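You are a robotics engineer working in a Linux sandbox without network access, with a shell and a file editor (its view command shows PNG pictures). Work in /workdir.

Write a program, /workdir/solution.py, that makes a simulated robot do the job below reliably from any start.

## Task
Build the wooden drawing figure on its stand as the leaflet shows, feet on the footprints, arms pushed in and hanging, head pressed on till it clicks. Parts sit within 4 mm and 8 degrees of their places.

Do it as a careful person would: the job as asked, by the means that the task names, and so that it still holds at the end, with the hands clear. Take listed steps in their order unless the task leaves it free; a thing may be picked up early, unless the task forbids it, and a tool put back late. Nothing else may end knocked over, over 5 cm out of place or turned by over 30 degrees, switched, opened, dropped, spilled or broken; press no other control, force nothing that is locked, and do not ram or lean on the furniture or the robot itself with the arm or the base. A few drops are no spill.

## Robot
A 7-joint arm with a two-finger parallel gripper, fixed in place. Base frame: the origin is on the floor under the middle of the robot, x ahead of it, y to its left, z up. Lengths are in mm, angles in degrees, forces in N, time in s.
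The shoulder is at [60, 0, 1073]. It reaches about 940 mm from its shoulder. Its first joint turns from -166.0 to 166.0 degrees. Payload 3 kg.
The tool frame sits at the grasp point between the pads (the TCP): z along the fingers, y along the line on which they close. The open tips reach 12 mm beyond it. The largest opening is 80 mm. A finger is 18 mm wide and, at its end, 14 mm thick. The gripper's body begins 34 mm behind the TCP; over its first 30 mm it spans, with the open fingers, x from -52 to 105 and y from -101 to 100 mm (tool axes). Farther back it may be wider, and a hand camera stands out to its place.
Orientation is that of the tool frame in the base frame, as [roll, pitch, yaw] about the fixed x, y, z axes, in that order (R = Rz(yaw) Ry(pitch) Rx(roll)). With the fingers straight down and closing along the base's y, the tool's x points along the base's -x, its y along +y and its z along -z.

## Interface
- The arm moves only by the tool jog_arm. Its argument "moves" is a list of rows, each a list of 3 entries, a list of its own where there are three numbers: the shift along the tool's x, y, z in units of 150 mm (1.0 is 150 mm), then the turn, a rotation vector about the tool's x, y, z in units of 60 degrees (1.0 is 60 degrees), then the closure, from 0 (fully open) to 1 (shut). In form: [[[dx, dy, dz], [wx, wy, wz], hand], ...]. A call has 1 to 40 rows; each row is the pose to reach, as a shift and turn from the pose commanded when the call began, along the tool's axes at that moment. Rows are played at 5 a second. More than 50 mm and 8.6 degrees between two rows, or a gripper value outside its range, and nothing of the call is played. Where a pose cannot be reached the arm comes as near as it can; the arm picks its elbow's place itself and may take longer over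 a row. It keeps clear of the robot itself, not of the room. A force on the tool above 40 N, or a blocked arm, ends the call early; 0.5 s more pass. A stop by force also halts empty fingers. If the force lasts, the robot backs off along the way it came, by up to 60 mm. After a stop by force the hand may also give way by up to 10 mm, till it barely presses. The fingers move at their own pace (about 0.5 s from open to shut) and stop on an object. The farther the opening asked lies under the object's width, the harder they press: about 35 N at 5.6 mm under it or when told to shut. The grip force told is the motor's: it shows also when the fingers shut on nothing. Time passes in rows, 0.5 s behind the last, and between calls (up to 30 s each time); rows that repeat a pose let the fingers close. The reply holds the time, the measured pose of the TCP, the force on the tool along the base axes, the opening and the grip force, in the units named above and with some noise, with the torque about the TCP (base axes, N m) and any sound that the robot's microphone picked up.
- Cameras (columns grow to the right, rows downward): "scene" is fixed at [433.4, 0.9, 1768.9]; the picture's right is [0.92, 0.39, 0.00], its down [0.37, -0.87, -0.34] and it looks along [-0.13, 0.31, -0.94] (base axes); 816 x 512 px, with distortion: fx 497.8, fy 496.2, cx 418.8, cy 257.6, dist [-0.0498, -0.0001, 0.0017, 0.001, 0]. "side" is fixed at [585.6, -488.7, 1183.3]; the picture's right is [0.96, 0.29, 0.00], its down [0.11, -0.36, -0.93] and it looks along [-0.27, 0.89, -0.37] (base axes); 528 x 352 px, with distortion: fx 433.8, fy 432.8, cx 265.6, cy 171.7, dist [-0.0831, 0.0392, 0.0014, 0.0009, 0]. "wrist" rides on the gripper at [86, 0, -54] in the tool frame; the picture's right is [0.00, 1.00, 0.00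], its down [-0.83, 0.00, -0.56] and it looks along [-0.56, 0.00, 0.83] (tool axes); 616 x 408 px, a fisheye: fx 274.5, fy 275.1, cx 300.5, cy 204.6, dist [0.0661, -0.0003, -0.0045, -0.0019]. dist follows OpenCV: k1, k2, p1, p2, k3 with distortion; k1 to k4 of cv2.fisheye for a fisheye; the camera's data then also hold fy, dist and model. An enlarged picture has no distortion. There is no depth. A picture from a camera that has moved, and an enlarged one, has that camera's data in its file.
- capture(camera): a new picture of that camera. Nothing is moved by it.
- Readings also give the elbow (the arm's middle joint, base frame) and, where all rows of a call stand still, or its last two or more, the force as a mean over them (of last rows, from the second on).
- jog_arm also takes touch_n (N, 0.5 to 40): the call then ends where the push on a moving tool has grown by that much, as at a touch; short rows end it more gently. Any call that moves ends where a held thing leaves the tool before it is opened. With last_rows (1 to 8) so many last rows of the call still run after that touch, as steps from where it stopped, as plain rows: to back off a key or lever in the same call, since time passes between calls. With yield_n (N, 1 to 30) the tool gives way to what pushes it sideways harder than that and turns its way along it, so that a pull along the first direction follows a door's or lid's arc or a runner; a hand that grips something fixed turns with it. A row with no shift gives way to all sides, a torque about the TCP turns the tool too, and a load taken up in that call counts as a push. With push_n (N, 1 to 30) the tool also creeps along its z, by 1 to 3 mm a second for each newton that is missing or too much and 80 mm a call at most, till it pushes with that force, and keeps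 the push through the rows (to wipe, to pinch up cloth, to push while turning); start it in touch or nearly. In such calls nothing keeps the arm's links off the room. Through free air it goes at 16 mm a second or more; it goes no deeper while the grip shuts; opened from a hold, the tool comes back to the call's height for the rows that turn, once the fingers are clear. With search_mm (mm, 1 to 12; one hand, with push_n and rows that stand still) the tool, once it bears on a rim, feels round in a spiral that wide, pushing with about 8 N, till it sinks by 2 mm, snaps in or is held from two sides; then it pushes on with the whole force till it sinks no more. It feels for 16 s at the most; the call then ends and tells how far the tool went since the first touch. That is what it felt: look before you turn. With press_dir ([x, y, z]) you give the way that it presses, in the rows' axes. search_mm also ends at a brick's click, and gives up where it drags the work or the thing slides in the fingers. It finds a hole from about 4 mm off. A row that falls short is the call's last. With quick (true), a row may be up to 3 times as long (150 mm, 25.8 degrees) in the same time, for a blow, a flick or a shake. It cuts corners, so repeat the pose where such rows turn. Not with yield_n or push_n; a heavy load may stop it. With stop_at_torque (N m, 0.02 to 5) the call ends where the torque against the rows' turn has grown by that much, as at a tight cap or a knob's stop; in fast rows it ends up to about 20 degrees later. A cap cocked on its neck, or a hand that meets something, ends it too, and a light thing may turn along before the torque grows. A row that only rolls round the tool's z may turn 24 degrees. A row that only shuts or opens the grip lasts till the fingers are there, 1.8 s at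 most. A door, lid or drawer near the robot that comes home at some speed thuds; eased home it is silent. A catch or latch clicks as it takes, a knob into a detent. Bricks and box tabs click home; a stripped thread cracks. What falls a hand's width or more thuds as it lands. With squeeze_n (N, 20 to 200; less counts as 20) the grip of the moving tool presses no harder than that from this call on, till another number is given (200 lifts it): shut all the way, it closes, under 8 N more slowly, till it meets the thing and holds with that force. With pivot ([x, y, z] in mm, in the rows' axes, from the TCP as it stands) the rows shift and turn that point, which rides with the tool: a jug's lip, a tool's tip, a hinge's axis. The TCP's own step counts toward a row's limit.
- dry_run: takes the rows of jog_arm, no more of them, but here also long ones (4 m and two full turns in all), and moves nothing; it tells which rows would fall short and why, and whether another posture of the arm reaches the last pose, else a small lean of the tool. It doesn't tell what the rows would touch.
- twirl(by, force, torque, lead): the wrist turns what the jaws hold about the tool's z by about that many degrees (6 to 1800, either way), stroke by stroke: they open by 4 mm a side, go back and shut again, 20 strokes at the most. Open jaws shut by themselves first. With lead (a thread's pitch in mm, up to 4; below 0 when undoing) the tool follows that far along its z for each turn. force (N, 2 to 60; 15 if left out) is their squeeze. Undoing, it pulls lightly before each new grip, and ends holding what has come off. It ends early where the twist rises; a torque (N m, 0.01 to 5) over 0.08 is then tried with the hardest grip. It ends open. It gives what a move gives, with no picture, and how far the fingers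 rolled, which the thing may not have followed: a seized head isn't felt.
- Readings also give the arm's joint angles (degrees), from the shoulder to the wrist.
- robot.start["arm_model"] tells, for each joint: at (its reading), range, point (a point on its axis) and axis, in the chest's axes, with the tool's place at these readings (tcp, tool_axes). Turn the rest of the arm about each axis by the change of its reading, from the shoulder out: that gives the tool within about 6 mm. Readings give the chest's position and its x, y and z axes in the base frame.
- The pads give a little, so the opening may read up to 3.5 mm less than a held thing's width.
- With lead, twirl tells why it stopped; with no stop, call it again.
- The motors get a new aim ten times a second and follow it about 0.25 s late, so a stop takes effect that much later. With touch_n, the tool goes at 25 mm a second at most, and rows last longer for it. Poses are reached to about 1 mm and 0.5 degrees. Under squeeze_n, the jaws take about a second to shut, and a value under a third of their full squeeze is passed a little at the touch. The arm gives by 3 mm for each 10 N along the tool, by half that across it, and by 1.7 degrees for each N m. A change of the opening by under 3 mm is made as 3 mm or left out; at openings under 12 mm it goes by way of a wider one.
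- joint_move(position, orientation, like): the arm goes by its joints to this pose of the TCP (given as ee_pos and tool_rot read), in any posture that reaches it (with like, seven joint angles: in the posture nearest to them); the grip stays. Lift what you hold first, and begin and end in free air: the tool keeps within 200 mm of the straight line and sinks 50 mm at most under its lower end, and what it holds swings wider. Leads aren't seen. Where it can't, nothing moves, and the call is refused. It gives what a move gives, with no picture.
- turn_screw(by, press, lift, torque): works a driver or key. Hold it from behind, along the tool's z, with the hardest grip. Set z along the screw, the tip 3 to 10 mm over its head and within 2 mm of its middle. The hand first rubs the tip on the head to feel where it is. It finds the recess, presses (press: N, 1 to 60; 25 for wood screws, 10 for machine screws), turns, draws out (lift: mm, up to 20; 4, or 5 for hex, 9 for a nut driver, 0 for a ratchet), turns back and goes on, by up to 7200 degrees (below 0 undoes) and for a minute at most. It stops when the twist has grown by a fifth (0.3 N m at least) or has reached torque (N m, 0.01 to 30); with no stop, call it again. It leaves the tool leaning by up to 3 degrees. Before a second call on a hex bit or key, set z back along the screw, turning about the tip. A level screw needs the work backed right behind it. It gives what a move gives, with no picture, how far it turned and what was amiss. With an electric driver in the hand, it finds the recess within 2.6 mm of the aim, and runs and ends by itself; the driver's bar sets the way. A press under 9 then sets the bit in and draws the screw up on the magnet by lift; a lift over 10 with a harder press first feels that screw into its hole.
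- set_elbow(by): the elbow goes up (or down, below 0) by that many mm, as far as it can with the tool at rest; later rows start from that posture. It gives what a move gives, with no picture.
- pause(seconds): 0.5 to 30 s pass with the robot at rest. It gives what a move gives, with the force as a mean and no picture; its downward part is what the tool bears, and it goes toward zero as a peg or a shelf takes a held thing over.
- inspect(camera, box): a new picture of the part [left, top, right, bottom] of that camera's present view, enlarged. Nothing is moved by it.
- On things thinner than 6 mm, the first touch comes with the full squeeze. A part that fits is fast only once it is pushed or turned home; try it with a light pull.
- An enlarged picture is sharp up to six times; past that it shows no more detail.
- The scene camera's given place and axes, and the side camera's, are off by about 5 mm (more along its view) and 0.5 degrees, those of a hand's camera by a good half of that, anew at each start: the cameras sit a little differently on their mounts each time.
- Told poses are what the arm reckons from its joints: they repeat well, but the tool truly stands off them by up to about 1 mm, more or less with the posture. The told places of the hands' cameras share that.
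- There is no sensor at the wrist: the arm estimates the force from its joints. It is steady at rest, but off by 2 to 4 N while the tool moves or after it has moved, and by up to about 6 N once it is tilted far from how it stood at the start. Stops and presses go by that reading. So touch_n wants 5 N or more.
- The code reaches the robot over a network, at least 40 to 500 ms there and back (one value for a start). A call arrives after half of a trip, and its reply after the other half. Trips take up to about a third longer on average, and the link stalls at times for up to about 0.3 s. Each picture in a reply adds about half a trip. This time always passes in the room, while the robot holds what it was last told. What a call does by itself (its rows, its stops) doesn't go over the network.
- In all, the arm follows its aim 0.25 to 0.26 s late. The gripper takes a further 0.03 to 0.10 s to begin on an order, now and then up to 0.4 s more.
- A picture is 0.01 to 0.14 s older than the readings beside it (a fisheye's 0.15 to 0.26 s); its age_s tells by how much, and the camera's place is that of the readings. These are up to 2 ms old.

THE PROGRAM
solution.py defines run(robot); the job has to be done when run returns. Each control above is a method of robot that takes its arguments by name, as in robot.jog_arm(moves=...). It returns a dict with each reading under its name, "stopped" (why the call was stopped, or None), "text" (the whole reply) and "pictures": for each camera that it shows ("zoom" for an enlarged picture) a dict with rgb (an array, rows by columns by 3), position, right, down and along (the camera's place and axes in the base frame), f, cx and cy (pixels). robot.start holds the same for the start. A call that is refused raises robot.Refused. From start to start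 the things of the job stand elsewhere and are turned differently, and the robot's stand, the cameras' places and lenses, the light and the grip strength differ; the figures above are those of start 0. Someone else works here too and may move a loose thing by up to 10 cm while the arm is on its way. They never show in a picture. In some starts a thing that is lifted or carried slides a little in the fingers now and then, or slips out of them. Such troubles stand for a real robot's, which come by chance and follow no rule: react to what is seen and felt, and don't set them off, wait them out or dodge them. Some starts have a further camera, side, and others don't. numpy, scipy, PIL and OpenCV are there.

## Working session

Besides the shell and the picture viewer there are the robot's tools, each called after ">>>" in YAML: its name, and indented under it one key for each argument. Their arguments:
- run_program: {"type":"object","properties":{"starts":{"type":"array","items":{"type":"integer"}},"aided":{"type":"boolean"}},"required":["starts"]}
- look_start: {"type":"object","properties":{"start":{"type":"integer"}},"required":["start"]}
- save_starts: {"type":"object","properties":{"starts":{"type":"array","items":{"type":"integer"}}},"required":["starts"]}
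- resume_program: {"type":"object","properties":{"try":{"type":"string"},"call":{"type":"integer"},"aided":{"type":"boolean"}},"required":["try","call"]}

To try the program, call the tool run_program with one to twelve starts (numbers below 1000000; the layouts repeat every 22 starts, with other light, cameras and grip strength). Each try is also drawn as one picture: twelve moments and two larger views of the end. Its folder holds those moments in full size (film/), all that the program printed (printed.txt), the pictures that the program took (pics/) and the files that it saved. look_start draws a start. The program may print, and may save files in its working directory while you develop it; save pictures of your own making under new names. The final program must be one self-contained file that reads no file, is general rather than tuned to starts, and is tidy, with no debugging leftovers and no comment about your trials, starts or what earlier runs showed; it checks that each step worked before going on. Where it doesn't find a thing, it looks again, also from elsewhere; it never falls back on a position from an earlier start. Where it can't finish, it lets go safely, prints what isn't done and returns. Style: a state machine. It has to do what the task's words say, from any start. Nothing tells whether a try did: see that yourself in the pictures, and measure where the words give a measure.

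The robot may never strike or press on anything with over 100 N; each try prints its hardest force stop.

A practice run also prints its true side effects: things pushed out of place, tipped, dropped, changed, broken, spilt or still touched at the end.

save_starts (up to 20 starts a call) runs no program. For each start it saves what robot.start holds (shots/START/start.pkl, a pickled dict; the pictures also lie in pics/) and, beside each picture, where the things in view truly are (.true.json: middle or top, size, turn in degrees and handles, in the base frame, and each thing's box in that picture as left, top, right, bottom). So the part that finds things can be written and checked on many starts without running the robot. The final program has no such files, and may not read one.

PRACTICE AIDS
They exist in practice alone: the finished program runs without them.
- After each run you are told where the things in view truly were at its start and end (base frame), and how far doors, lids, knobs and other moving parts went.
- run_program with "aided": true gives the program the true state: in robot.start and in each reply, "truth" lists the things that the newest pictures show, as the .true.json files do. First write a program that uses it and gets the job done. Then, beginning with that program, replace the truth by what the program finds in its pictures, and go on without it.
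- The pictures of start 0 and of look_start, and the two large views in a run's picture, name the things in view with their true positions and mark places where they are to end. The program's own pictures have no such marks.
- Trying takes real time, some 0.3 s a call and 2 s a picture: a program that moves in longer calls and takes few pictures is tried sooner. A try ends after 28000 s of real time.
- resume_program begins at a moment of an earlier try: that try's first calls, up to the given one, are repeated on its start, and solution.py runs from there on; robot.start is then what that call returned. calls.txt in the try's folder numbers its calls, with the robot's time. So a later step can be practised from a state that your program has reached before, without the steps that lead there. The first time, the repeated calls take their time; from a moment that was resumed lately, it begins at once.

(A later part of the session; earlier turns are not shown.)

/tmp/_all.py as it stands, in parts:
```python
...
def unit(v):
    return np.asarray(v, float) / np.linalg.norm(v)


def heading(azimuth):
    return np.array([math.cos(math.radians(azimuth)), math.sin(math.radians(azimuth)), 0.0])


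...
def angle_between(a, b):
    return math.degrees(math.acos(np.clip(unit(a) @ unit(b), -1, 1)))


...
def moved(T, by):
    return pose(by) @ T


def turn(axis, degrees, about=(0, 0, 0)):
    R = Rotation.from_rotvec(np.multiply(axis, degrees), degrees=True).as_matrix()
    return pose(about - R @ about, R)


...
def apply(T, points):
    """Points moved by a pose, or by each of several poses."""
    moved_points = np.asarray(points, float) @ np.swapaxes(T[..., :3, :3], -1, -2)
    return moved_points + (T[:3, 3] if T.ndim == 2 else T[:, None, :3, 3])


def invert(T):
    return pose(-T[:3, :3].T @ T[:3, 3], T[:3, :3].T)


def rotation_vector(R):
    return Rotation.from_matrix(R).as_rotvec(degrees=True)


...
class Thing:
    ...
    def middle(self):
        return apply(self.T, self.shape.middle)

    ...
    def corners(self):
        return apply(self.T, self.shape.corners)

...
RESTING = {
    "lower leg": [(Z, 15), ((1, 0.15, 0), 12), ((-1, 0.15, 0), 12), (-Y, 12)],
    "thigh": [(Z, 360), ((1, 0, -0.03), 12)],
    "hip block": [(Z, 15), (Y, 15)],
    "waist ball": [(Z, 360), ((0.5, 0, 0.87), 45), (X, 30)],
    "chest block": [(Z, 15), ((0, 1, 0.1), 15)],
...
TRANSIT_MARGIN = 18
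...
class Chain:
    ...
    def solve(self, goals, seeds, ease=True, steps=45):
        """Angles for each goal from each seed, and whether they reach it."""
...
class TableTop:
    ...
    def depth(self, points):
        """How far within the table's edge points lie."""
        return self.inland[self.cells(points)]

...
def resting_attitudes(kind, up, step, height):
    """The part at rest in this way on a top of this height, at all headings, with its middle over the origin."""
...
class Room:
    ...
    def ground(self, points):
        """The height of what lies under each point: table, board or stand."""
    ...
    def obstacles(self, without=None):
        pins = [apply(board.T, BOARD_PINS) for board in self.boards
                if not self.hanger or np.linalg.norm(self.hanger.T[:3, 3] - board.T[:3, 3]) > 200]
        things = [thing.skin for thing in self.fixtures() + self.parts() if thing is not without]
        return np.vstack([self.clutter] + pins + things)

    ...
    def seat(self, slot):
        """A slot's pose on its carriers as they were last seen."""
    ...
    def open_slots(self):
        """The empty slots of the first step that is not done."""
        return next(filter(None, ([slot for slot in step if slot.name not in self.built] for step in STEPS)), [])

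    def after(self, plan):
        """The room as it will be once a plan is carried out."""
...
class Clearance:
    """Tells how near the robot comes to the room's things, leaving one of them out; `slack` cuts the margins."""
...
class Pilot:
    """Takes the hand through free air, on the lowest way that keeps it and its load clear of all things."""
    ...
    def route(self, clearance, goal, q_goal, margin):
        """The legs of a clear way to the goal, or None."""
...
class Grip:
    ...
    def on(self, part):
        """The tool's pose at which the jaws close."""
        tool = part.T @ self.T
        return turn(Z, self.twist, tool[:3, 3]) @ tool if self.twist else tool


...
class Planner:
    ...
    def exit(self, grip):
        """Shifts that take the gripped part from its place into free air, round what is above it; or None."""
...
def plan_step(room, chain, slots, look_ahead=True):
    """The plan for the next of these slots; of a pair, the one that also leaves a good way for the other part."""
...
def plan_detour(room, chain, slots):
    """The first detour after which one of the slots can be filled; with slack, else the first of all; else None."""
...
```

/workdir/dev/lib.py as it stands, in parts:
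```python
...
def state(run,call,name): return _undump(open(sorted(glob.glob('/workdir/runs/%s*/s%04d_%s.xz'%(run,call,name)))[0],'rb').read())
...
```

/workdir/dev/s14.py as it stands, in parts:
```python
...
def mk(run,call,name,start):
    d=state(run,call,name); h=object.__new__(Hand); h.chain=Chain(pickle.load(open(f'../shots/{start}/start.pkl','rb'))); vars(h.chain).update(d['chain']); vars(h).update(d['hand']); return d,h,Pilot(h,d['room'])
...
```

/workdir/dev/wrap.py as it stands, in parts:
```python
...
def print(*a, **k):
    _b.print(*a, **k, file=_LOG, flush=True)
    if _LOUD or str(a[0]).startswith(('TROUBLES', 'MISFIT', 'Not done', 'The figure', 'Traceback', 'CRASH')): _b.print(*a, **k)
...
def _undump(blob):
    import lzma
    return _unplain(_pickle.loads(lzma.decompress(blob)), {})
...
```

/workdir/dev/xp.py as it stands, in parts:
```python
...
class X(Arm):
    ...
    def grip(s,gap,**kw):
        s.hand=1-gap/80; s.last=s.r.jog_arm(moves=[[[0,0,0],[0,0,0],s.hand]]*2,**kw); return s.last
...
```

```bash
cd /workdir/dev; cat lib.py | head -40; cat t12.py | head -20; cat > mc.py <<'E'
from s14 import *
import sys,glob,time,os,pickle
def cases(seed,n):
    rng=np.random.default_rng(seed)
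    runs=['037_start1','037_start10','037_start11','037_start12','037_start13','037_start14','037_start15','038_start22','038_start24','038_start30','038_start36','036_start3','036_start5','036_start7','036_start9']
    out=0
    while out<n:
        run=rng.choice(runs); f=rng.choice(sorted(glob.glob(f'../runs/{run}/s*_approach.xz'))); call=int(os.path.basename(f)[1:5])
        d,h,P=mk(run,call,'approach',int(run.split('start')[1])%22); room=d['room']; part=d['plan'].part
        room.shunned=[]; room.slack=0; room.clutter=np.zeros((0,3))
        if part not in room.loose or not d['plan'].goal.slot: continue
        kind=part.kind
        lying=[r for r in RESTING[kind] if abs(unit(r[0])[2])<0.9] if rng.random()<0.9 else RESTING[kind]
        up,_=lying[rng.integers(len(lying))]
        target=rng.choice(['stand','stand','board','hanger','leaflet','part','onstand'])
        others=[p for p in room.loose if p is not part]
        if target=='part' and not others: continue
        c={'stand':room.stand.T[:3,3],'onstand':room.stand.T[:3,3],'board':room.boards[rng.integers(2)].T[:3,3],'hanger':room.hanger.T[:3,3],'leaflet':apply(room.leaflet.T,[rng.uniform(-200,200),0,0]),'part':others[rng.integers(len(others))].middle if others else 0}[target]
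        az=rng.uniform(0,360); yaw=rng.uniform(0,360); tree=cKDTree(room.obstacles(part)); last=None
        level={'stand':room.table_height,'board':room.table_height,'leaflet':room.table_height,'onstand':room.stand.T[2,3]}.get(target,room.ground(np.array([c]))[0])
        for r in np.arange(300 if target!='onstand' else rng.uniform(30,70),0,-2):
            T=moved(turn(Z,yaw)@resting_attitudes(kind,up,360,level)[0],np.r_[(c+heading(az)*r)[:2],0]); p=Thing(kind,T)
            g=room.ground(p.corners); ok=(p.corners[:,2]-g).min()>-0.5 and abs(room.ground(p.middle[None])[0]-level)<1.5 and tree.query(p.skin)[0].min()>2.5 and room.table.depth(p.middle[None])[0]>10 and (p.middle-room.leaflet.T[:3,3])@room.leaflet.T[:3,1]<0
            if ok: last=T
            if ok and target=='onstand' or not ok and last is not None: break
        if last is None: continue
        part.T=last; out+=1
        yield (run,call,target),room,h,part
if __name__=='__main__':
    seed=int(sys.argv[1]); bad=[]
    for i,(tag,room,h,part) in enumerate(cases(seed,int(sys.argv[2]))):
        if len(sys.argv)>3 and str(i) not in sys.argv[3].split(','): continue
        t=time.time(); slots=room.open_slots(); res='none'
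        same=[p for p in room.loose if p.kind==part.kind and p is not part]
        if same: room.built[slots[0].name]=Thing(part.kind,room.seat(slots[0])); room.loose.remove(same[0]); slots=slots[1:]
        if len(slots)==0: continue
        for slack in (0,2):
            room.slack=slack
            if plan_step(room,h.chain,slots): res='direct%d'%slack; break
            if (p:=plan_detour(room,h.chain,slots)): res='detour%d %s %s'%(slack,p.part is part,bool(plan_step(room.after(p),h.chain,slots,False))); break
        if res=='none' and 'plan_nudge' in globals():
            if plan_nudge(room,h.chain,slots): res='nudge'
        print(i,tag,part.kind,'tilt %.0f'%angle_between(part.T[:3,2],Z),res,'%.0fs'%(time.time()-t),flush=True)
E
./build.sh final >/dev/null 2>&1; cat build.sh
```

```text
import glob,json,pickle,time,sys
_src=''.join(open(f).read() for f in sorted(glob.glob('/workdir/src/[a-y]_*.py')))
open('/tmp/_all.py','w').write(_src)
exec(compile(_src,'/tmp/_all.py','exec'))
np.set_printoptions(precision=2,suppress=True,linewidth=170)
def loadview(f,mount=None):
    z=json.load(open(f[:-3]+'json')); z['rgb']=cv2.imread(f)[...,::-1].copy(); v=View(z,np.ones(3))
    if mount is not None: v.T=v.told@mount
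    return v
def mount_of(m): return pose(m[:3],Rotation.from_rotvec(m[3:],degrees=True).as_matrix())
def overlay(v,bodies,size=None,step=6,gain=1.0):
    im=np.clip(v.rgb[...,::-1]*gain,0,255).astype(np.uint8).copy()
    for k,pcs in enumerate(bodies):
        for u in v.outline(pcs,step)[1]: cv2.circle(im,(int(u[0]*16),int(u[1]*16)),14,[(255,0,255),(255,255,0),(0,0,255),(255,0,0)][k%4],-1,cv2.LINE_AA,4)
    return im if size is None else cv2.resize(im,(size,int(size*im.shape[0]/im.shape[1])),interpolation=cv2.INTER_AREA)
def sheet(ims,cols,name='/tmp/m.png'):
    H=max(i.shape[0] for i in ims); W=max(i.shape[1] for i in ims); M=np.zeros((-(-len(ims)//cols)*H,cols*W,3),np.uint8)
    for k,i in enumerate(ims): M[k//cols*H:k//cols*H+i.shape[0],k%cols*W:k%cols*W+i.shape[1]]=i if i.ndim==3 else i[...,None]
    cv2.imwrite(name,M)
def loadrun(d,mount=None):
    log=json.load(open(d+'/log.json')); F=sorted(glob.glob(d+'/pics/*zoom.png')); out={}; g=np.ones(3)
    for tag,e in log.items():
        f=F[e['n']]; z=json.load(open(f[:-3]+'json')); z['rgb']=cv2.imread(f)[...,::-1].copy(); v=View(z,g); g=v.gains
        if mount is not None: v.T=v.told@mount
        v.covered=v.silhouette([apply(np.array(e['at']),p) for p in hand_pieces(e['gap'],0.5)[:7]],2); out[tag]=v
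    return out
RUNS=sorted(glob.glob('/workdir/runs/01[67]_*'),key=lambda d:int(d.split('start')[1]))
exec(open('/workdir/dev/wrap.py').read().split('def _unplain')[1].join(['def _unplain','']).split('_RESUME = None')[0].replace('_pickle','pickle'))
def state(run,call,name): return _undump(open(sorted(glob.glob('/workdir/runs/%s*/s%04d_%s.xz'%(run,call,name)))[0],'rb').read())
def zoomviews(run,mount):
    out=[]; g=np.ones(3)
    for f in sorted(glob.glob('/workdir/runs/%s*/pics/*zoom.png'%run)):
        z=json.load(open(f[:-3]+'json')); z['rgb']=cv2.imread(f)[...,::-1].copy(); v=View(z,g); g=v.gains; v.T=v.told@mount; v.file=f; out.append(v)
    return out
def inspects(run):
    d=sorted(glob.glob('/workdir/runs/%s*'%run))[0]
    calls=[int(l.split()[0]) for l in open(d+'/calls.txt') if 'inspect' in l]
    F=sorted(glob.glob(d+'/pics/*zoom.png'),key=lambda f:int(f.split('/')[-1].split('_')[0]))
    n=min(len(calls),len(F)); return dict(zip(calls[-n:],F[-n:]))
def view_at(run,call,hand,gap):
from t6 import *
import os
def rooms():
    if os.path.exists('/tmp/rooms2.pkl'): return pickle.load(open('/tmp/rooms2.pkl','rb'))
    out={}
    for d in RUNS:
        n,V,room=setup(d); room.boards.sort(key=lambda b:apply(invert(room.leaflet.T),b.T[:3,3])[0])
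        for b in room.boards:
            if b.T[:3,0]@room.leaflet.T[:3,0]<0: b.T=b.T@turn(Z,180)
        for z in (1,0):
            views=[V[k] for k in V if k.startswith('zone%d'%z)]; b=room.boards[z]; room.hanger=find_hanger(views,b) or room.hanger
            room.loose+=find_parts(views,room,b.T[:3,3],290,KIT)[0]
        for p in room.loose:
            if angle_between(p.T[:3,2],Z)<(13 if p.kind=='waist ball' else 5): p.T=pose(np.r_[p.T[:2,3],room.ground(p.T[None,:3,3])],axes(Z,p.T[:3,0]))
            p.T=moved(p.T,-Z*np.min(p.corners[:,2]-room.ground(p.corners)))
        out[n]=room
    pickle.dump(out,open('/tmp/rooms2.pkl','wb')); return out
def describe(plan,room):
    G=plan.grip.on(plan.part); P=plan.goal.T@plan.grip.T; S=room.stand.T
    return '%-15s tilt %3.0f cost %5.2f | tcp z %5.1f lean %3.0f open %.0f/%.0f | pick lean %2.0f | place lean %2.0f from %4.0f cam %s spin %d | exit %s'%(plan.goal.slot.name if plan.goal.slot else 'REST '+plan.part.kind,angle_between(plan.part.T[:3,2],Z),plan.cost,plan.grip.T[2,3],angle_between(plan.grip.T[:3,2],-Z),plan.grip.width,plan.grip.opening,lean_of(G),lean_of(P),azimuth_of(-P[:3,2]@S[:3,:3]),'up' if P[2,0]>0.05 else 'down' if P[2,0]<-.05 else '-',plan.goal.spin,(np.round(plan.exit[-1]) if len(plan.exit) else '',plan.grip.twist,plan.grip.overhead))
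#!/bin/bash
# build.sh final | dev [extra python] | resume RUNDIR CALL STATE [extra python]
cd /workdir
cat src/[a-y]_*.py > solution.py
[ "$1" = final ] && exit
cat dev/wrap.py >> solution.py
if [ "$1" = resume ]; then
  f=$(ls runs/$2*/s$(printf %04d $3)_$4.xz runs/$2*/*/s$(printf %04d $3)_$4.xz 2>/dev/null | head -1)
  echo "_RESUME = ($3, '$(base64 -w0 $f)')" >> solution.py; echo "$5" >> solution.py
else echo "$2" >> solution.py; fi
python -c "import ast;ast.parse(open('solution.py').read())"
```

```bash
cd /workdir/dev; export OMP_NUM_THREADS=1 OPENBLAS_NUM_THREADS=1; (timeout 560 python3 mc.py 1 70 > /tmp/mc1.txt 2>&1 &); timeout 560 python3 mc.py 2 70 > /tmp/mc2.txt 2>&1; sleep 5; cat /tmp/mc1.txt /tmp/mc2.txt | sed 's/np.str_//g' | grep -v direct0 | cut -c1-150; cat /tmp/mc1.txt /tmp/mc2.txt | grep -c direct0
```

```text
1 (('037_start12'), 418, ('stand')) chest block tilt 84 none 0s
Traceback (most recent call last):
  File "/workdir/dev/mc.py", line 31, in <module>
    for i,(tag,room,h,part) in enumerate(cases(seed,int(sys.argv[2]))):
                               ~~~~~~~~~^^^^^^^^^^^^^^^^^^^^^^^^^^^^^^
  File "/workdir/dev/mc.py", line 18, in cases
    c={'stand':room.stand.T[:3,3],'onstand':room.stand.T[:3,3],'board':room.boards[rng.integers(2)].T[:3,3],'hanger':room.hanger.T[:3,3],'leaflet':app
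                                                                                                                     ^^^^^^^^^^^^^
AttributeError: 'NoneType' object has no attribute 'T'
Traceback (most recent call last):
  File "/workdir/dev/mc.py", line 31, in <module>
    for i,(tag,room,h,part) in enumerate(cases(seed,int(sys.argv[2]))):
                               ~~~~~~~~~^^^^^^^^^^^^^^^^^^^^^^^^^^^^^^
  File "/workdir/dev/mc.py", line 18, in cases
    c={'stand':room.stand.T[:3,3],'onstand':room.stand.T[:3,3],'board':room.boards[rng.integers(2)].T[:3,3],'hanger':room.hanger.T[:3,3],'leaflet':app
                                                                                                                     ^^^^^^^^^^^^^
AttributeError: 'NoneType' object has no attribute 'T'
2
```

```bash
cd /workdir/dev; python3 - <<'E'
from s14 import *
import os
for d in sorted(glob.glob('../runs/03[678]_*')):
    fs=sorted(glob.glob(d+'/s*_approach.xz')); run=os.path.basename(d)
    r=[state(run+'/..//'+run if 0 else run,int(os.path.basename(f)[1:5]),'approach')['room'] for f in (fs[0],fs[-1])] if run not in ('036_start1','037_start1') else [_undump(open(f,'rb').read())['room'] for f in (fs[0],fs[-1])]
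    print(run,[x.hanger is not None for x in r],[len(x.boards) for x in r],[len(x.clutter) for x in r])
E
```

```text
Traceback (most recent call last):
  File "<stdin>", line 5, in <module>
NameError: name '_undump' is not defined
```

```bash
cd /workdir/dev; sed -i "s#glob.glob('/workdir/runs/%s\*/s%04d_%s.xz'%(run,call,name))#glob.glob('/workdir/runs/%s/s%04d_%s.xz'%(run,call,name)) or glob.glob('/workdir/runs/%s*/s%04d_%s.xz'%(run,call,name))#" lib.py; python3 - <<'E'
from s14 import *
import os
for d in sorted(glob.glob('../runs/03[678]_*')):
    fs=sorted(glob.glob(d+'/s*_approach.xz')); run=os.path.basename(d)
    r=[state(run,int(os.path.basename(f)[1:5]),'approach')['room'] for f in (fs[0],fs[-1])]
    print(run,[x.hanger is not None for x in r],[len(x.boards) for x in r],[len(x.clutter) for x in r])
E
```

```text
036_start1 [True, True] [2, 2] [38, 0]
036_start10 [True, True] [2, 2] [583, 0]
036_start3 [True, True] [2, 2] [27, 4]
036_start5 [False, True] [2, 2] [77, 14]
036_start7 [True, True] [2, 2] [33, 0]
036_start9 [True, True] [2, 2] [0, 0]
037_start1 [True, True] [2, 2] [43, 0]
037_start10 [True, True] [2, 2] [0, 0]
037_start11 [True, True] [2, 2] [0, 0]
037_start12 [True, True] [2, 2] [0, 0]
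037_start13 [True, True] [2, 2] [0, 0]
037_start14 [True, True] [2, 2] [0, 207]
037_start15 [True, True] [2, 2] [0, 0]
038_start22 [True, True] [2, 2] [0, 0]
038_start24 [True, True] [2, 2] [0, 0]
038_start26 [True, True] [2, 2] [5, 7]
038_start28 [True, True] [2, 2] [0, 4202]
038_start30 [True, True] [2, 2] [2, 2]
038_start36 [True, True] [2, 2] [0, 0]
```

```bash
cd /workdir/dev; sed -i "s/,'036_start5'//" mc.py; export OMP_NUM_THREADS=1 OPENBLAS_NUM_THREADS=1; (timeout 560 python3 mc.py 1 80 > /tmp/mc1.txt 2>&1 &); timeout 560 python3 mc.py 2 80 > /tmp/mc2.txt 2>&1; sleep 5; cat /tmp/mc1.txt /tmp/mc2.txt | sed 's/np.str_//g' | grep -v direct0 | cut -c1-150; cat /tmp/mc1.txt /tmp/mc2.txt | grep -c direct0
```

```text
1 (('037_start10'), 87, ('hanger')) lower leg tilt 90 detour2 False False 16s
2 (('036_start9'), 145, ('stand')) lower leg tilt 90 detour0 True True 4s
3 (('037_start13'), 422, ('part')) chest block tilt 84 detour0 False True 18s
5 (('038_start36'), 87, ('stand')) lower leg tilt 90 detour0 True True 3s
6 (('037_start15'), 926, ('board')) arm tilt 90 none 0s
7 (('036_start3'), 797, ('stand')) arm tilt 90 detour0 True True 4s
9 (('037_start13'), 87, ('hanger')) lower leg tilt 90 detour0 True True 3s
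10 (('037_start12'), 363, ('stand')) waist ball tilt 90 detour2 False False 4s
11 (('038_start36'), 173, ('stand')) lower leg tilt 90 detour2 True False 11s
13 (('037_start1'), 250, ('stand')) thigh tilt 92 none 0s
14 (('038_start24'), 137, ('leaflet')) lower leg tilt 90 none 6s
15 (('038_start30'), 140, ('stand')) lower leg tilt 90 detour0 True True 6s
16 (('038_start36'), 799, ('stand')) arm tilt 90 none 0s
17 (('038_start22'), 361, ('leaflet')) waist ball tilt 30 none 0s
20 (('037_start14'), 88, ('board')) lower leg tilt 90 detour2 True False 14s
21 (('037_start10'), 362, ('leaflet')) waist ball tilt 90 none 0s
22 (('036_start7'), 185, ('hanger')) lower leg tilt 90 detour2 False False 21s
23 (('038_start36'), 173, ('stand')) lower leg tilt 90 none 0s
24 (('037_start1'), 142, ('stand')) lower leg tilt 90 none 0s
25 (('037_start12'), 592, ('hanger')) arm tilt 90 none 1s
27 (('037_start10'), 87, ('stand')) lower leg tilt 90 detour2 True True 8s
28 (('036_start3'), 531, ('part')) waist ball tilt 90 detour2 False True 9s
29 (('036_start9'), 145, ('leaflet')) lower leg tilt 90 none 1s
31 (('037_start14'), 1434, ('stand')) arm tilt 90 none 4s
35 (('036_start7'), 185, ('stand')) lower leg tilt 90 detour0 True True 4s
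36 (('037_start15'), 567, ('leaflet')) arm tilt 90 none 11s
37 (('037_start15'), 146, ('stand')) lower leg tilt 90 none 0s
39 (('037_start15'), 256, ('part')) thigh tilt 92 detour0 True True 10s
40 (('037_start12'), 88, ('part')) lower leg tilt 90 detour2 True True 11s
43 (('038_start30'), 80, ('hanger')) lower leg tilt 90 detour2 True True 50s
44 (('037_start15'), 312, ('leaflet')) hip block tilt 90 direct2 1s
45 (('037_start12'), 311, ('part')) hip block tilt 90 detour0 False True 8s
46 (('037_start1'), 365, ('hanger')) waist ball tilt 90 detour0 False True 3s
47 (('037_start13'), 250, ('board')) thigh tilt 92 detour0 True True 4s
48 (('037_start1'), 250, ('board')) thigh tilt 92 detour0 True True 3s
49 (('038_start24'), 559, ('part')) arm tilt 90 detour0 True True 5s
50 (('037_start12'), 592, ('leaflet')) arm tilt 90 none 1s
51 (('036_start9'), 363, ('stand')) waist ball tilt 30 none 0s
52 (('038_start24'), 248, ('leaflet')) thigh tilt 92 none 1s
53 (('038_start24'), 137, ('board')) lower leg tilt 90 detour0 True True 3s
55 (('037_start15'), 198, ('hanger')) thigh tilt 92 detour0 True True 4s
57 (('036_start3'), 681, ('hanger')) head tilt 77 detour2 False False 5s
59 (('036_start3'), 224, ('stand')) lower leg tilt 90 none 0s
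60 (('038_start30'), 406, ('hanger')) waist ball tilt 90 detour2 False False 7s
61 (('038_start24'), 708, ('hanger')) arm tilt 90 none 1s
65 (('037_start12'), 363, ('stand')) waist ball tilt 90 none 0s
66 (('037_start15'), 92, ('leaflet')) lower leg tilt 90 detour2 True True 11s
69 (('037_start13'), 422, ('stand')) chest block tilt 84 none 0s
70 (('038_start36'), 502, ('stand')) chest block tilt 84 detour0 True True 3s
72 (('037_start13'), 306, ('stand')) hip block tilt 90 none 0s
73 (('037_start11'), 307, ('board')) hip block tilt 90 detour0 True True 3s
76 (('037_start15'), 256, ('board')) thigh tilt 92 detour0 True True 3s
77 (('037_start10'), 254, ('stand')) thigh tilt 92 detour0 True True 3s
78 (('036_start9'), 363, ('leaflet')) waist ball tilt 30 none 1s
79 (('037_start1'), 501, ('stand')) head tilt 77 none 1s
0 (('036_start3'), 284, ('part')) lower leg tilt 90 detour0 True True 3s
1 (('036_start7'), 90, ('leaflet')) lower leg tilt 90 detour2 False False 17s
2 (('037_start15'), 567, ('hanger')) arm tilt 90 detour0 True True 5s
3 (('038_start22'), 89, ('hanger')) lower leg tilt 90 detour2 False True 13s
6 (('037_start12'), 418, ('leaflet')) chest block tilt 84 detour2 False False 5s
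7 (('038_start24'), 191, ('hanger')) thigh tilt 92 detour2 False False 8s
8 (('038_start22'), 361, ('stand')) waist ball tilt 90 detour2 False False 3s
9 (('036_start9'), 363, ('stand')) waist ball tilt 90 none 0s
10 (('036_start9'), 614, ('stand')) arm tilt 90 none 1s
11 (('037_start12'), 88, ('leaflet')) lower leg tilt 90 detour0 True True 3s
12 (('038_start30'), 192, ('hanger')) thigh tilt 92 detour2 False False 28s
14 (('038_start30'), 192, ('hanger')) thigh tilt 92 detour0 False True 3s
15 (('037_start12'), 193, ('part')) thigh tilt 92 detour2 False True 14s
17 (('037_start11'), 197, ('hanger')) thigh tilt 92 none 2s
18 (('037_start10'), 194, ('hanger')) thigh tilt 92 detour0 True True 3s
19 (('036_start9'), 309, ('stand')) hip block tilt 90 detour0 True True 4s
21 (('038_start24'), 418, ('hanger')) chest block tilt 84 direct2 1s
23 (('037_start13'), 87, ('board')) lower leg tilt 90 none 0s
24 (('037_start1'), 86, ('stand')) lower leg tilt 90 detour0 True True 4s
25 (('038_start36'), 138, ('hanger')) lower leg tilt 90 detour2 True False 15s
26 (('036_start9'), 309, ('hanger')) hip block tilt 90 direct2 5s
28 (('038_start24'), 708, ('hanger')) arm tilt 90 detour0 True True 5s
29 (('038_start30'), 353, ('part')) hip block tilt 90 direct2 2s
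31 (('038_start22'), 641, ('stand')) arm tilt 90 none 0s
34 (('037_start15'), 956, ('stand')) arm tilt 90 detour2 True True 29s
35 (('036_start9'), 419, ('part')) chest block tilt 84 detour0 False True 3s
36 (('037_start11'), 87, ('stand')) lower leg tilt 90 detour0 True True 3s
37 (('037_start12'), 363, ('leaflet')) waist ball tilt 0 none 1s
39 (('037_start1'), 418, ('stand')) chest block tilt 84 detour2 True True 2s
40 (('038_start22'), 197, ('hanger')) thigh tilt 92 detour2 False False 9s
41 (('037_start11'), 307, ('stand')) hip block tilt 90 detour0 True True 5s
42 (('036_start9'), 614, ('part')) arm tilt 90 detour0 True True 5s
43 (('038_start30'), 738, ('board')) arm tilt 90 none 31s
45 (('036_start9'), 363, ('hanger')) waist ball tilt 90 detour2 False False 8s
48 (('037_start1'), 784, ('stand')) arm tilt 90 none 0s
50 (('038_start24'), 248, ('part')) thigh tilt 92 detour0 True True 4s
51 (('038_start36'), 799, ('stand')) arm tilt 90 detour0 True True 16s
52 (('037_start1'), 250, ('hanger')) thigh tilt 92 detour0 False True 8s
53 (('037_start13'), 139, ('hanger')) lower leg tilt 90 detour0 False True 13s
54 (('037_start10'), 87, ('leaflet')) lower leg tilt 90 detour2 True False 10s
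55 (('038_start30'), 140, ('stand')) lower leg tilt 90 detour0 True True 3s
56 (('037_start12'), 474, ('hanger')) head tilt 77 detour2 False False 13s
60 (('037_start11'), 601, ('part')) arm tilt 90 detour0 True True 5s
62 (('037_start1'), 142, ('stand')) lower leg tilt 90 detour0 True True 3s
64 (('038_start22'), 418, ('stand')) chest block tilt 84 detour0 True True 2s
68 (('037_start15'), 256, ('hanger')) thigh tilt 92 detour2 False False 23s
69 (('038_start24'), 364, ('hanger')) waist ball tilt 30 detour2 False False 6s
70 (('037_start14'), 1267, ('stand')) arm tilt 90 none 21s
71 (('037_start13'), 139, ('stand')) lower leg tilt 90 detour0 True True 4s
72 (('037_start10'), 362, ('part')) waist ball tilt 90 detour0 False True 4s
75 (('037_start12'), 363, ('stand')) waist ball tilt 90 none 0s
76 (('036_start9'), 145, ('stand')) lower leg tilt 90 none 0s
79 (('036_start3'), 386, ('stand')) thigh tilt 92 none 0s
52
```

```bash
cd /workdir/dev; python3 - <<'E'
from s14 import *
d=state('038_start28',665,'recover'); print(d['hand']['at'][:3,3],d['hand']['q'],d['hand']['gap'])
E
cat ed.py; sed -n '120,150p' wrap.py
```

```text
[351.3 490.4 992.6] [ 61.5  41.9   1.9  68.8  -9.6 116.9   4.2] 0.0
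def sub(f,a,b,n=1):
    f='/workdir/'+f; s=open(f).read(); assert s.count(a)>=1,(f,a[:70]); open(f,'w').write(s.replace(a,b) if n==0 else s.replace(a,b,n))
def between(f,a,b,new):
    f='/workdir/'+f; s=open(f).read(); i=s.index(a); j=s.index(b,i); open(f,'w').write(s[:i]+new+s[j:])
A,B,C,D,E,T,H,G,J,W='src/a_head.py src/b_chain.py src/c_vision.py src/d_find.py src/e_room.py src/e_tell.py src/f_hand.py src/g_plan.py src/h_job.py dev/wrap.py'.split()
        if job.plan is not plan and job.plan: plan = job.plan; print('  PLAN', _describe(plan, job.room))
        print('[%d|%.0fs|%.0f] %s' % (_S['calls'], _S['clock'], _time.time() - _S['t0'], name))
        if name in ('choose', 'approach', 'check', 'check_hold', 'align', 'recover', 'survey', 'set_on', 'push_in', 'press_head'): _dump(job, name)
        if _STOP and _STOP(job, name): break
        try: state = state()
        except Trouble as trouble:
            print('  TROUBLE %s: %s' % (name, trouble)); troubles.append('%d %s: %s' % (_S['calls'], name, str(trouble)[:60])); state = job.after_trouble(state)
        except Exception:
            print('CRASH', _tb.format_exc()[-900:]); break
    print('TROUBLES', troubles); print('MISFIT', {n: np.round(job.room.misfit(SLOTS[n]), 1).tolist() for n in job.room.built}); job.report()
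_STOP = None
```

```bash
cd /workdir/dev; cat > s26.py <<'E'
from s14 import *
import os,re
for d in sorted(glob.glob('../runs/03[2-8]_*')):
    run=os.path.basename(d); L=open(d+'/log.txt').read().split('\n') if os.path.exists(d+'/log.txt') else []
    for i,l in enumerate(L):
        if 'slipped out' in l and 'TROUBLE ' in l:
            call=int(L[i+1][1:].split('|')[0])
            try: s=state(run,call,'recover')
            except Exception as e: continue
            at=s['hand']['at']; plan=s['plan']; T=at@invert(plan.grip.T); kind=plan.part.kind
            nxt=[x for x in L[i:i+14] if x.strip().startswith('parts')]
            found=re.findall(r"\('%s', \[(.*?)\]"%kind,nxt[0]) if nxt else []
            heard=[x.strip() for x in L[i-3:i] if 'heard' in x]
            print(run,call,l.split()[1],kind,'z%.0f'%plan.grip.T[2,3],'at',at[:3,3].round(),'axis',T[:3,2].round(1),'found',found,heard)
E
python3 s26.py
```

```text
032_start3 158 take: lower leg z74 at [702. 452. 873.] axis [ 0. -0.  1.] found ['694, 463, 799'] []
032_start3 196 carry: lower leg z74 at [691. 229. 957.] axis [-0. -0.  1.] found ['686, 255, 790'] ['heard thud call 196']
032_start3 393 take: hip block z52 at [ 583. -178.  852.] axis [ 0. -0.  1.] found ['583, -176, 783'] []
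032_start5 165 carry: lower leg z71 at [557. 175. 945.] axis [-0.4 -0.9  0.2] found ['537, 151, 753'] ['heard thud call 165']
032_start7 105 carry: lower leg z74 at [156. 597. 902.] axis [-0. -0.  1.] found ['64, 749, 798', '43, 606, 759'] []
036_start1 212 carry: thigh z58 at [220. 706. 886.] axis [-0. -0.  1.] found ['127, 630, 790', '176, 726, 790'] []
036_start1 639 take: arm z-79 at [694. 418. 851.] axis [ 0.5 -0.8 -0. ] found ['688, 291, 756', '697, 429, 756'] []
036_start10 301 carry: thigh z58 at [243. 563. 966.] axis [-0. -0.  1.] found ['210, 613, 752'] ['heard thud call 301']
036_start10 561 take: head z37 at [534. 263. 850.] axis [-0.9 -0.3  0.3] found ['512, 286, 762'] []
036_start3 154 carry: lower leg z74 at [708. 363. 933.] axis [-0. -0.  1.] found ['744, 319, 752'] []
036_start3 453 carry: hip block z52 at [ 586. -179.  956.] axis [-0. -0.  1.] found ['596, -210, 784'] []
036_start7 105 carry: lower leg z74 at [229. 514. 899.] axis [-0. -0.  1.] found ['64, 749, 798', '285, 525, 751'] []
037_start10 499 carry: head z37 at [ 462.  358. 1017.] axis [-0.4 -0.3  0.9] found ['268, 327, 753'] ['heard thud call 499']
037_start10 798 take: arm z-52 at [353. 219. 814.] axis [0.4 0.9 0. ] found ['340, 208, 756'] []
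037_start12 710 take: arm z-30 at [812. 269. 813.] axis [ 0.5  0.9 -0. ] found ['766, 263, 752'] []
038_start26 108 carry: lower leg z74 at [650. 150. 961.] axis [0.7 0.5 0.6] found ['570, 302, 799', '724, 23, 750'] ['heard thud call 108']
038_start28 275 carry: thigh z58 at [252. 686. 890.] axis [-0. -0.  1.] found ['265, 671, 760'] []
038_start28 665 carry: arm z-66 at [351. 490. 993.] axis [-0.4 -0.5  0.7] found ['593, 382, 752'] ['heard thud, thud, thud, thud call 665']
038_start36 151 take: lower leg z74 at [416. 336. 873.] axis [0. 0. 1.] found ['420, 348, 798'] []
038_start36 479 carry: chest block z49 at [ 669. -138.  963.] axis [-0.  0.  1.] found ['701, -79, 760'] ['heard thud call 479']
038_start36 515 take: chest block z48 at [692. -73. 825.] axis [-0.9  0.4  0.2] found ['695, -69, 760'] []
```

```bash
cd /workdir; cat > solution.py <<'E'
import numpy as np, cv2
def run(robot):
    s=robot.start; print({k:s[k] for k in ('clock','ee_pos','finger_gap')}, s.get('heard'))
    a=robot.inspect(camera='scene',box=[330,150,600,420])['pictures']['zoom']['rgb']
    b=robot.capture(camera='wrist'); print(b.get('heard'),b.get('finger_gap')); b=b['pictures']['wrist']['rgb']
    cv2.imwrite('both.png',np.hstack([cv2.resize(a,(408,408)),b])[...,::-1])
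E
```

```text
(no output)
```

>>> resume_program:
  try: "038_start28"
  call: 664

```text
start 28: the program ran to its end; ended at 836 s after 2 calls; force stops 0; side effects: mk arm0 is still touched; picture: runs/039_start28/film.png
truly, at the start (base frame, mm): figure stand middle [410.0, 378.0, 761.0], turned -38.0 degrees; wooden lower leg middle [267.0, 687.0, 799.0], turned 117.0 degrees; wooden thigh middle [202.0, 662.0, 791.0], turned -61.0 degrees; wooden arm middle [698.0, 114.0, 754.0], turned -28.0 degrees; wooden lower leg middle [12.0, 575.0, 799.0], turned -3.0 degrees; wooden thigh middle [194.0, 721.0, 791.0], turned -31.0 degrees; wooden arm middle [661.0, 242.0, 752.0], turned 128.0 degrees; wooden hip block middle [463.0, 182.0, 784.0], turned -33.0 degrees; wooden waist ball middle [122.0, 730.0, 758.0], turned -98.0 degrees; wooden chest block middle [737.0, 196.0, 786.0], turned -21.0 degrees; wooden head middle [624.0, 114.0, 762.0], turned 159.0 degrees; drawing figure leaflet middle [514.0, 670.0, 873.0], turned -44.0 degrees; body parts board middle [577.0, 191.0, 820.0], turned -48.0 degrees; leg parts board middle [140.0, 642.0, 749.0], turned -45.0 degrees
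truly, at the end (base frame, mm): figure stand middle [409.0, 379.0, 764.0], turned -39.0 degrees; wooden lower leg middle [411.0, 362.0, 816.0], turned -41.0 degrees; wooden thigh middle [376.0, 407.0, 889.0], turned -116.0 degrees; wooden arm middle [349.0, 447.0, 1060.0], turned -20.0 degrees; wooden lower leg middle [381.0, 386.0, 814.0], turned -44.0 degrees; wooden thigh middle [414.0, 375.0, 892.0], turned 172.0 degrees; wooden arm middle [662.0, 242.0, 752.0], turned 128.0 degrees; wooden hip block middle [364.0, 411.0, 957.0], turned 118.0 degrees; wooden waist ball middle [361.0, 414.0, 964.0], turned -33.0 degrees; wooden chest block middle [342.0, 430.0, 1004.0], turned -151.0 degrees; wooden head middle [321.0, 448.0, 1047.0], turned -146.0 degrees; drawing figure leaflet middle [514.0, 670.0, 873.0], turned -44.0 degrees; leg parts board middle [140.0, 642.0, 749.0], turned -45.0 degrees
{'clock': 835.5, 'ee_pos': [351.7, 488.1, 1092.6], 'finger_gap': 8.8} None
None None
```

```bash
cd /workdir/dev; cat > s27.py <<'E'
from s14 import *
import os
for run,call in [('036_start1',212),('036_start10',301),('036_start3',154),('036_start3',453),('036_start7',105),('037_start10',499),('038_start26',108),('038_start28',275),('038_start36',479)]:
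    fs=[int(os.path.basename(f)[1:5]) for f in sorted(glob.glob(f'../runs/{run}/s*_approach.xz'))]; c0=max(c for c in fs if c<call)
    d,h,P=mk(run,c0,'approach',int(run.split('start')[1])%22); plan=d['plan']; room=d['room']; s=state(run,call,'recover'); 
    plan=s['plan']; room=s['room']; P=Pilot(h,room)
    tool=plan.grip.on(plan.part)
    h.load=Thing(plan.part.kind,invert(plan.grip.T)); h.at=moved(tool,plan.exit[-1]); h.gap=plan.grip.width
    h.q=h.chain.solve(h.at,[plan.grip.q],ease=False,steps=20)[0][0]
    goal=moved(plan.goal.T@plan.grip.T,plan.goal.out*plan.goal.standoff); cl=Clearance(room,h.chain)
    (q,),(ok,)=h.chain.solve(goal,[plan.q],ease=False,steps=20)
    legs=P.route(cl,goal,q,TRANSIT_MARGIN) or P.route(cl,goal,q,3)
    tools=np.concatenate([l[0] for l in legs]); qs=np.concatenate([l[1] for l in legs]); at=s['hand']['at']
    t=np.linspace(0,len(tools)-1,2000); pts=np.array([np.interp(t,np.arange(len(tools)),tools[:,k,3]) for k in range(3)]).T
    i=np.linalg.norm(pts-at[:3,3],axis=1).argmin(); j=int(round(t[i]))
    print(run,call,[len(l[0]) for l in legs],'at',j,'off',(at[:3,3]-pts[i]).round(1),'rot',rotation_vector(at[:3,:3]@tools[j][:3,:3].T).round(1),'dq',(s['hand']['q']-qs[j]).round(1))
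E
python3 s27.py
```

```text
036_start1 212 [28] at 6 off [2.3 4.2 1.3] rot [ 0.3 -0.7 -0.2] dq [-0.9  0.5  1.  -0.9 -1.7  0.1  1. ]
036_start10 301 [78] at 41 off [0.6 0.7 0.4] rot [ 0.2 -0.3 -0.1] dq [-6.2  0.   6.4  0.  -2.5 -0.2  1.7]
036_start3 154 [51] at 22 off [0.9 0.6 2. ] rot [ 0.3 -0.4  0. ] dq [-1.5 -0.   2.3 -0.  -1.8 -0.3  1. ]
036_start3 453 [12, 102] at 8 off [ 0.7 -0.2  0.2] rot [ 0.  -0.9  0.1] dq [ 0.5 -0.7 -0.6  0.1  0.5 -0.2 -0.5]
036_start7 105 [4, 78] at 56 off [-0.1  0.1 -1.6] rot [ 0.1 -0.4  0.7] dq [-2.   0.2  2.2 -0.  -1.4 -0.5  0.5]
037_start10 499 [28, 83] at 72 off [ 2.3 -6.1 18. ] rot [ 2.1 -0.4 -0.1] dq [-10.7   1.1  10.5   0.6  -1.7   0.1   0.6]
038_start26 108 [14, 102, 12] at 78 off [-1.2 -1.  -4.3] rot [ 3.2 -1.2 -0.8] dq [-1.4 -2.7  1.6  1.8 -0.4 -2.3  2. ]
038_start28 275 [84] at 12 off [ 1.3  0.9 -0.9] rot [ 0.4 -0.2  0.3] dq [-0.4  0.2  0.5 -0.1 -0.4 -0.5 -0.1]
038_start36 479 [7, 176] at 7 off [-0.3  0.   0.5] rot [-0.1 -0.1  0.2] dq [ 0.9  0.3 -1.   0.2  0.6 -0.1 -0.4]
```

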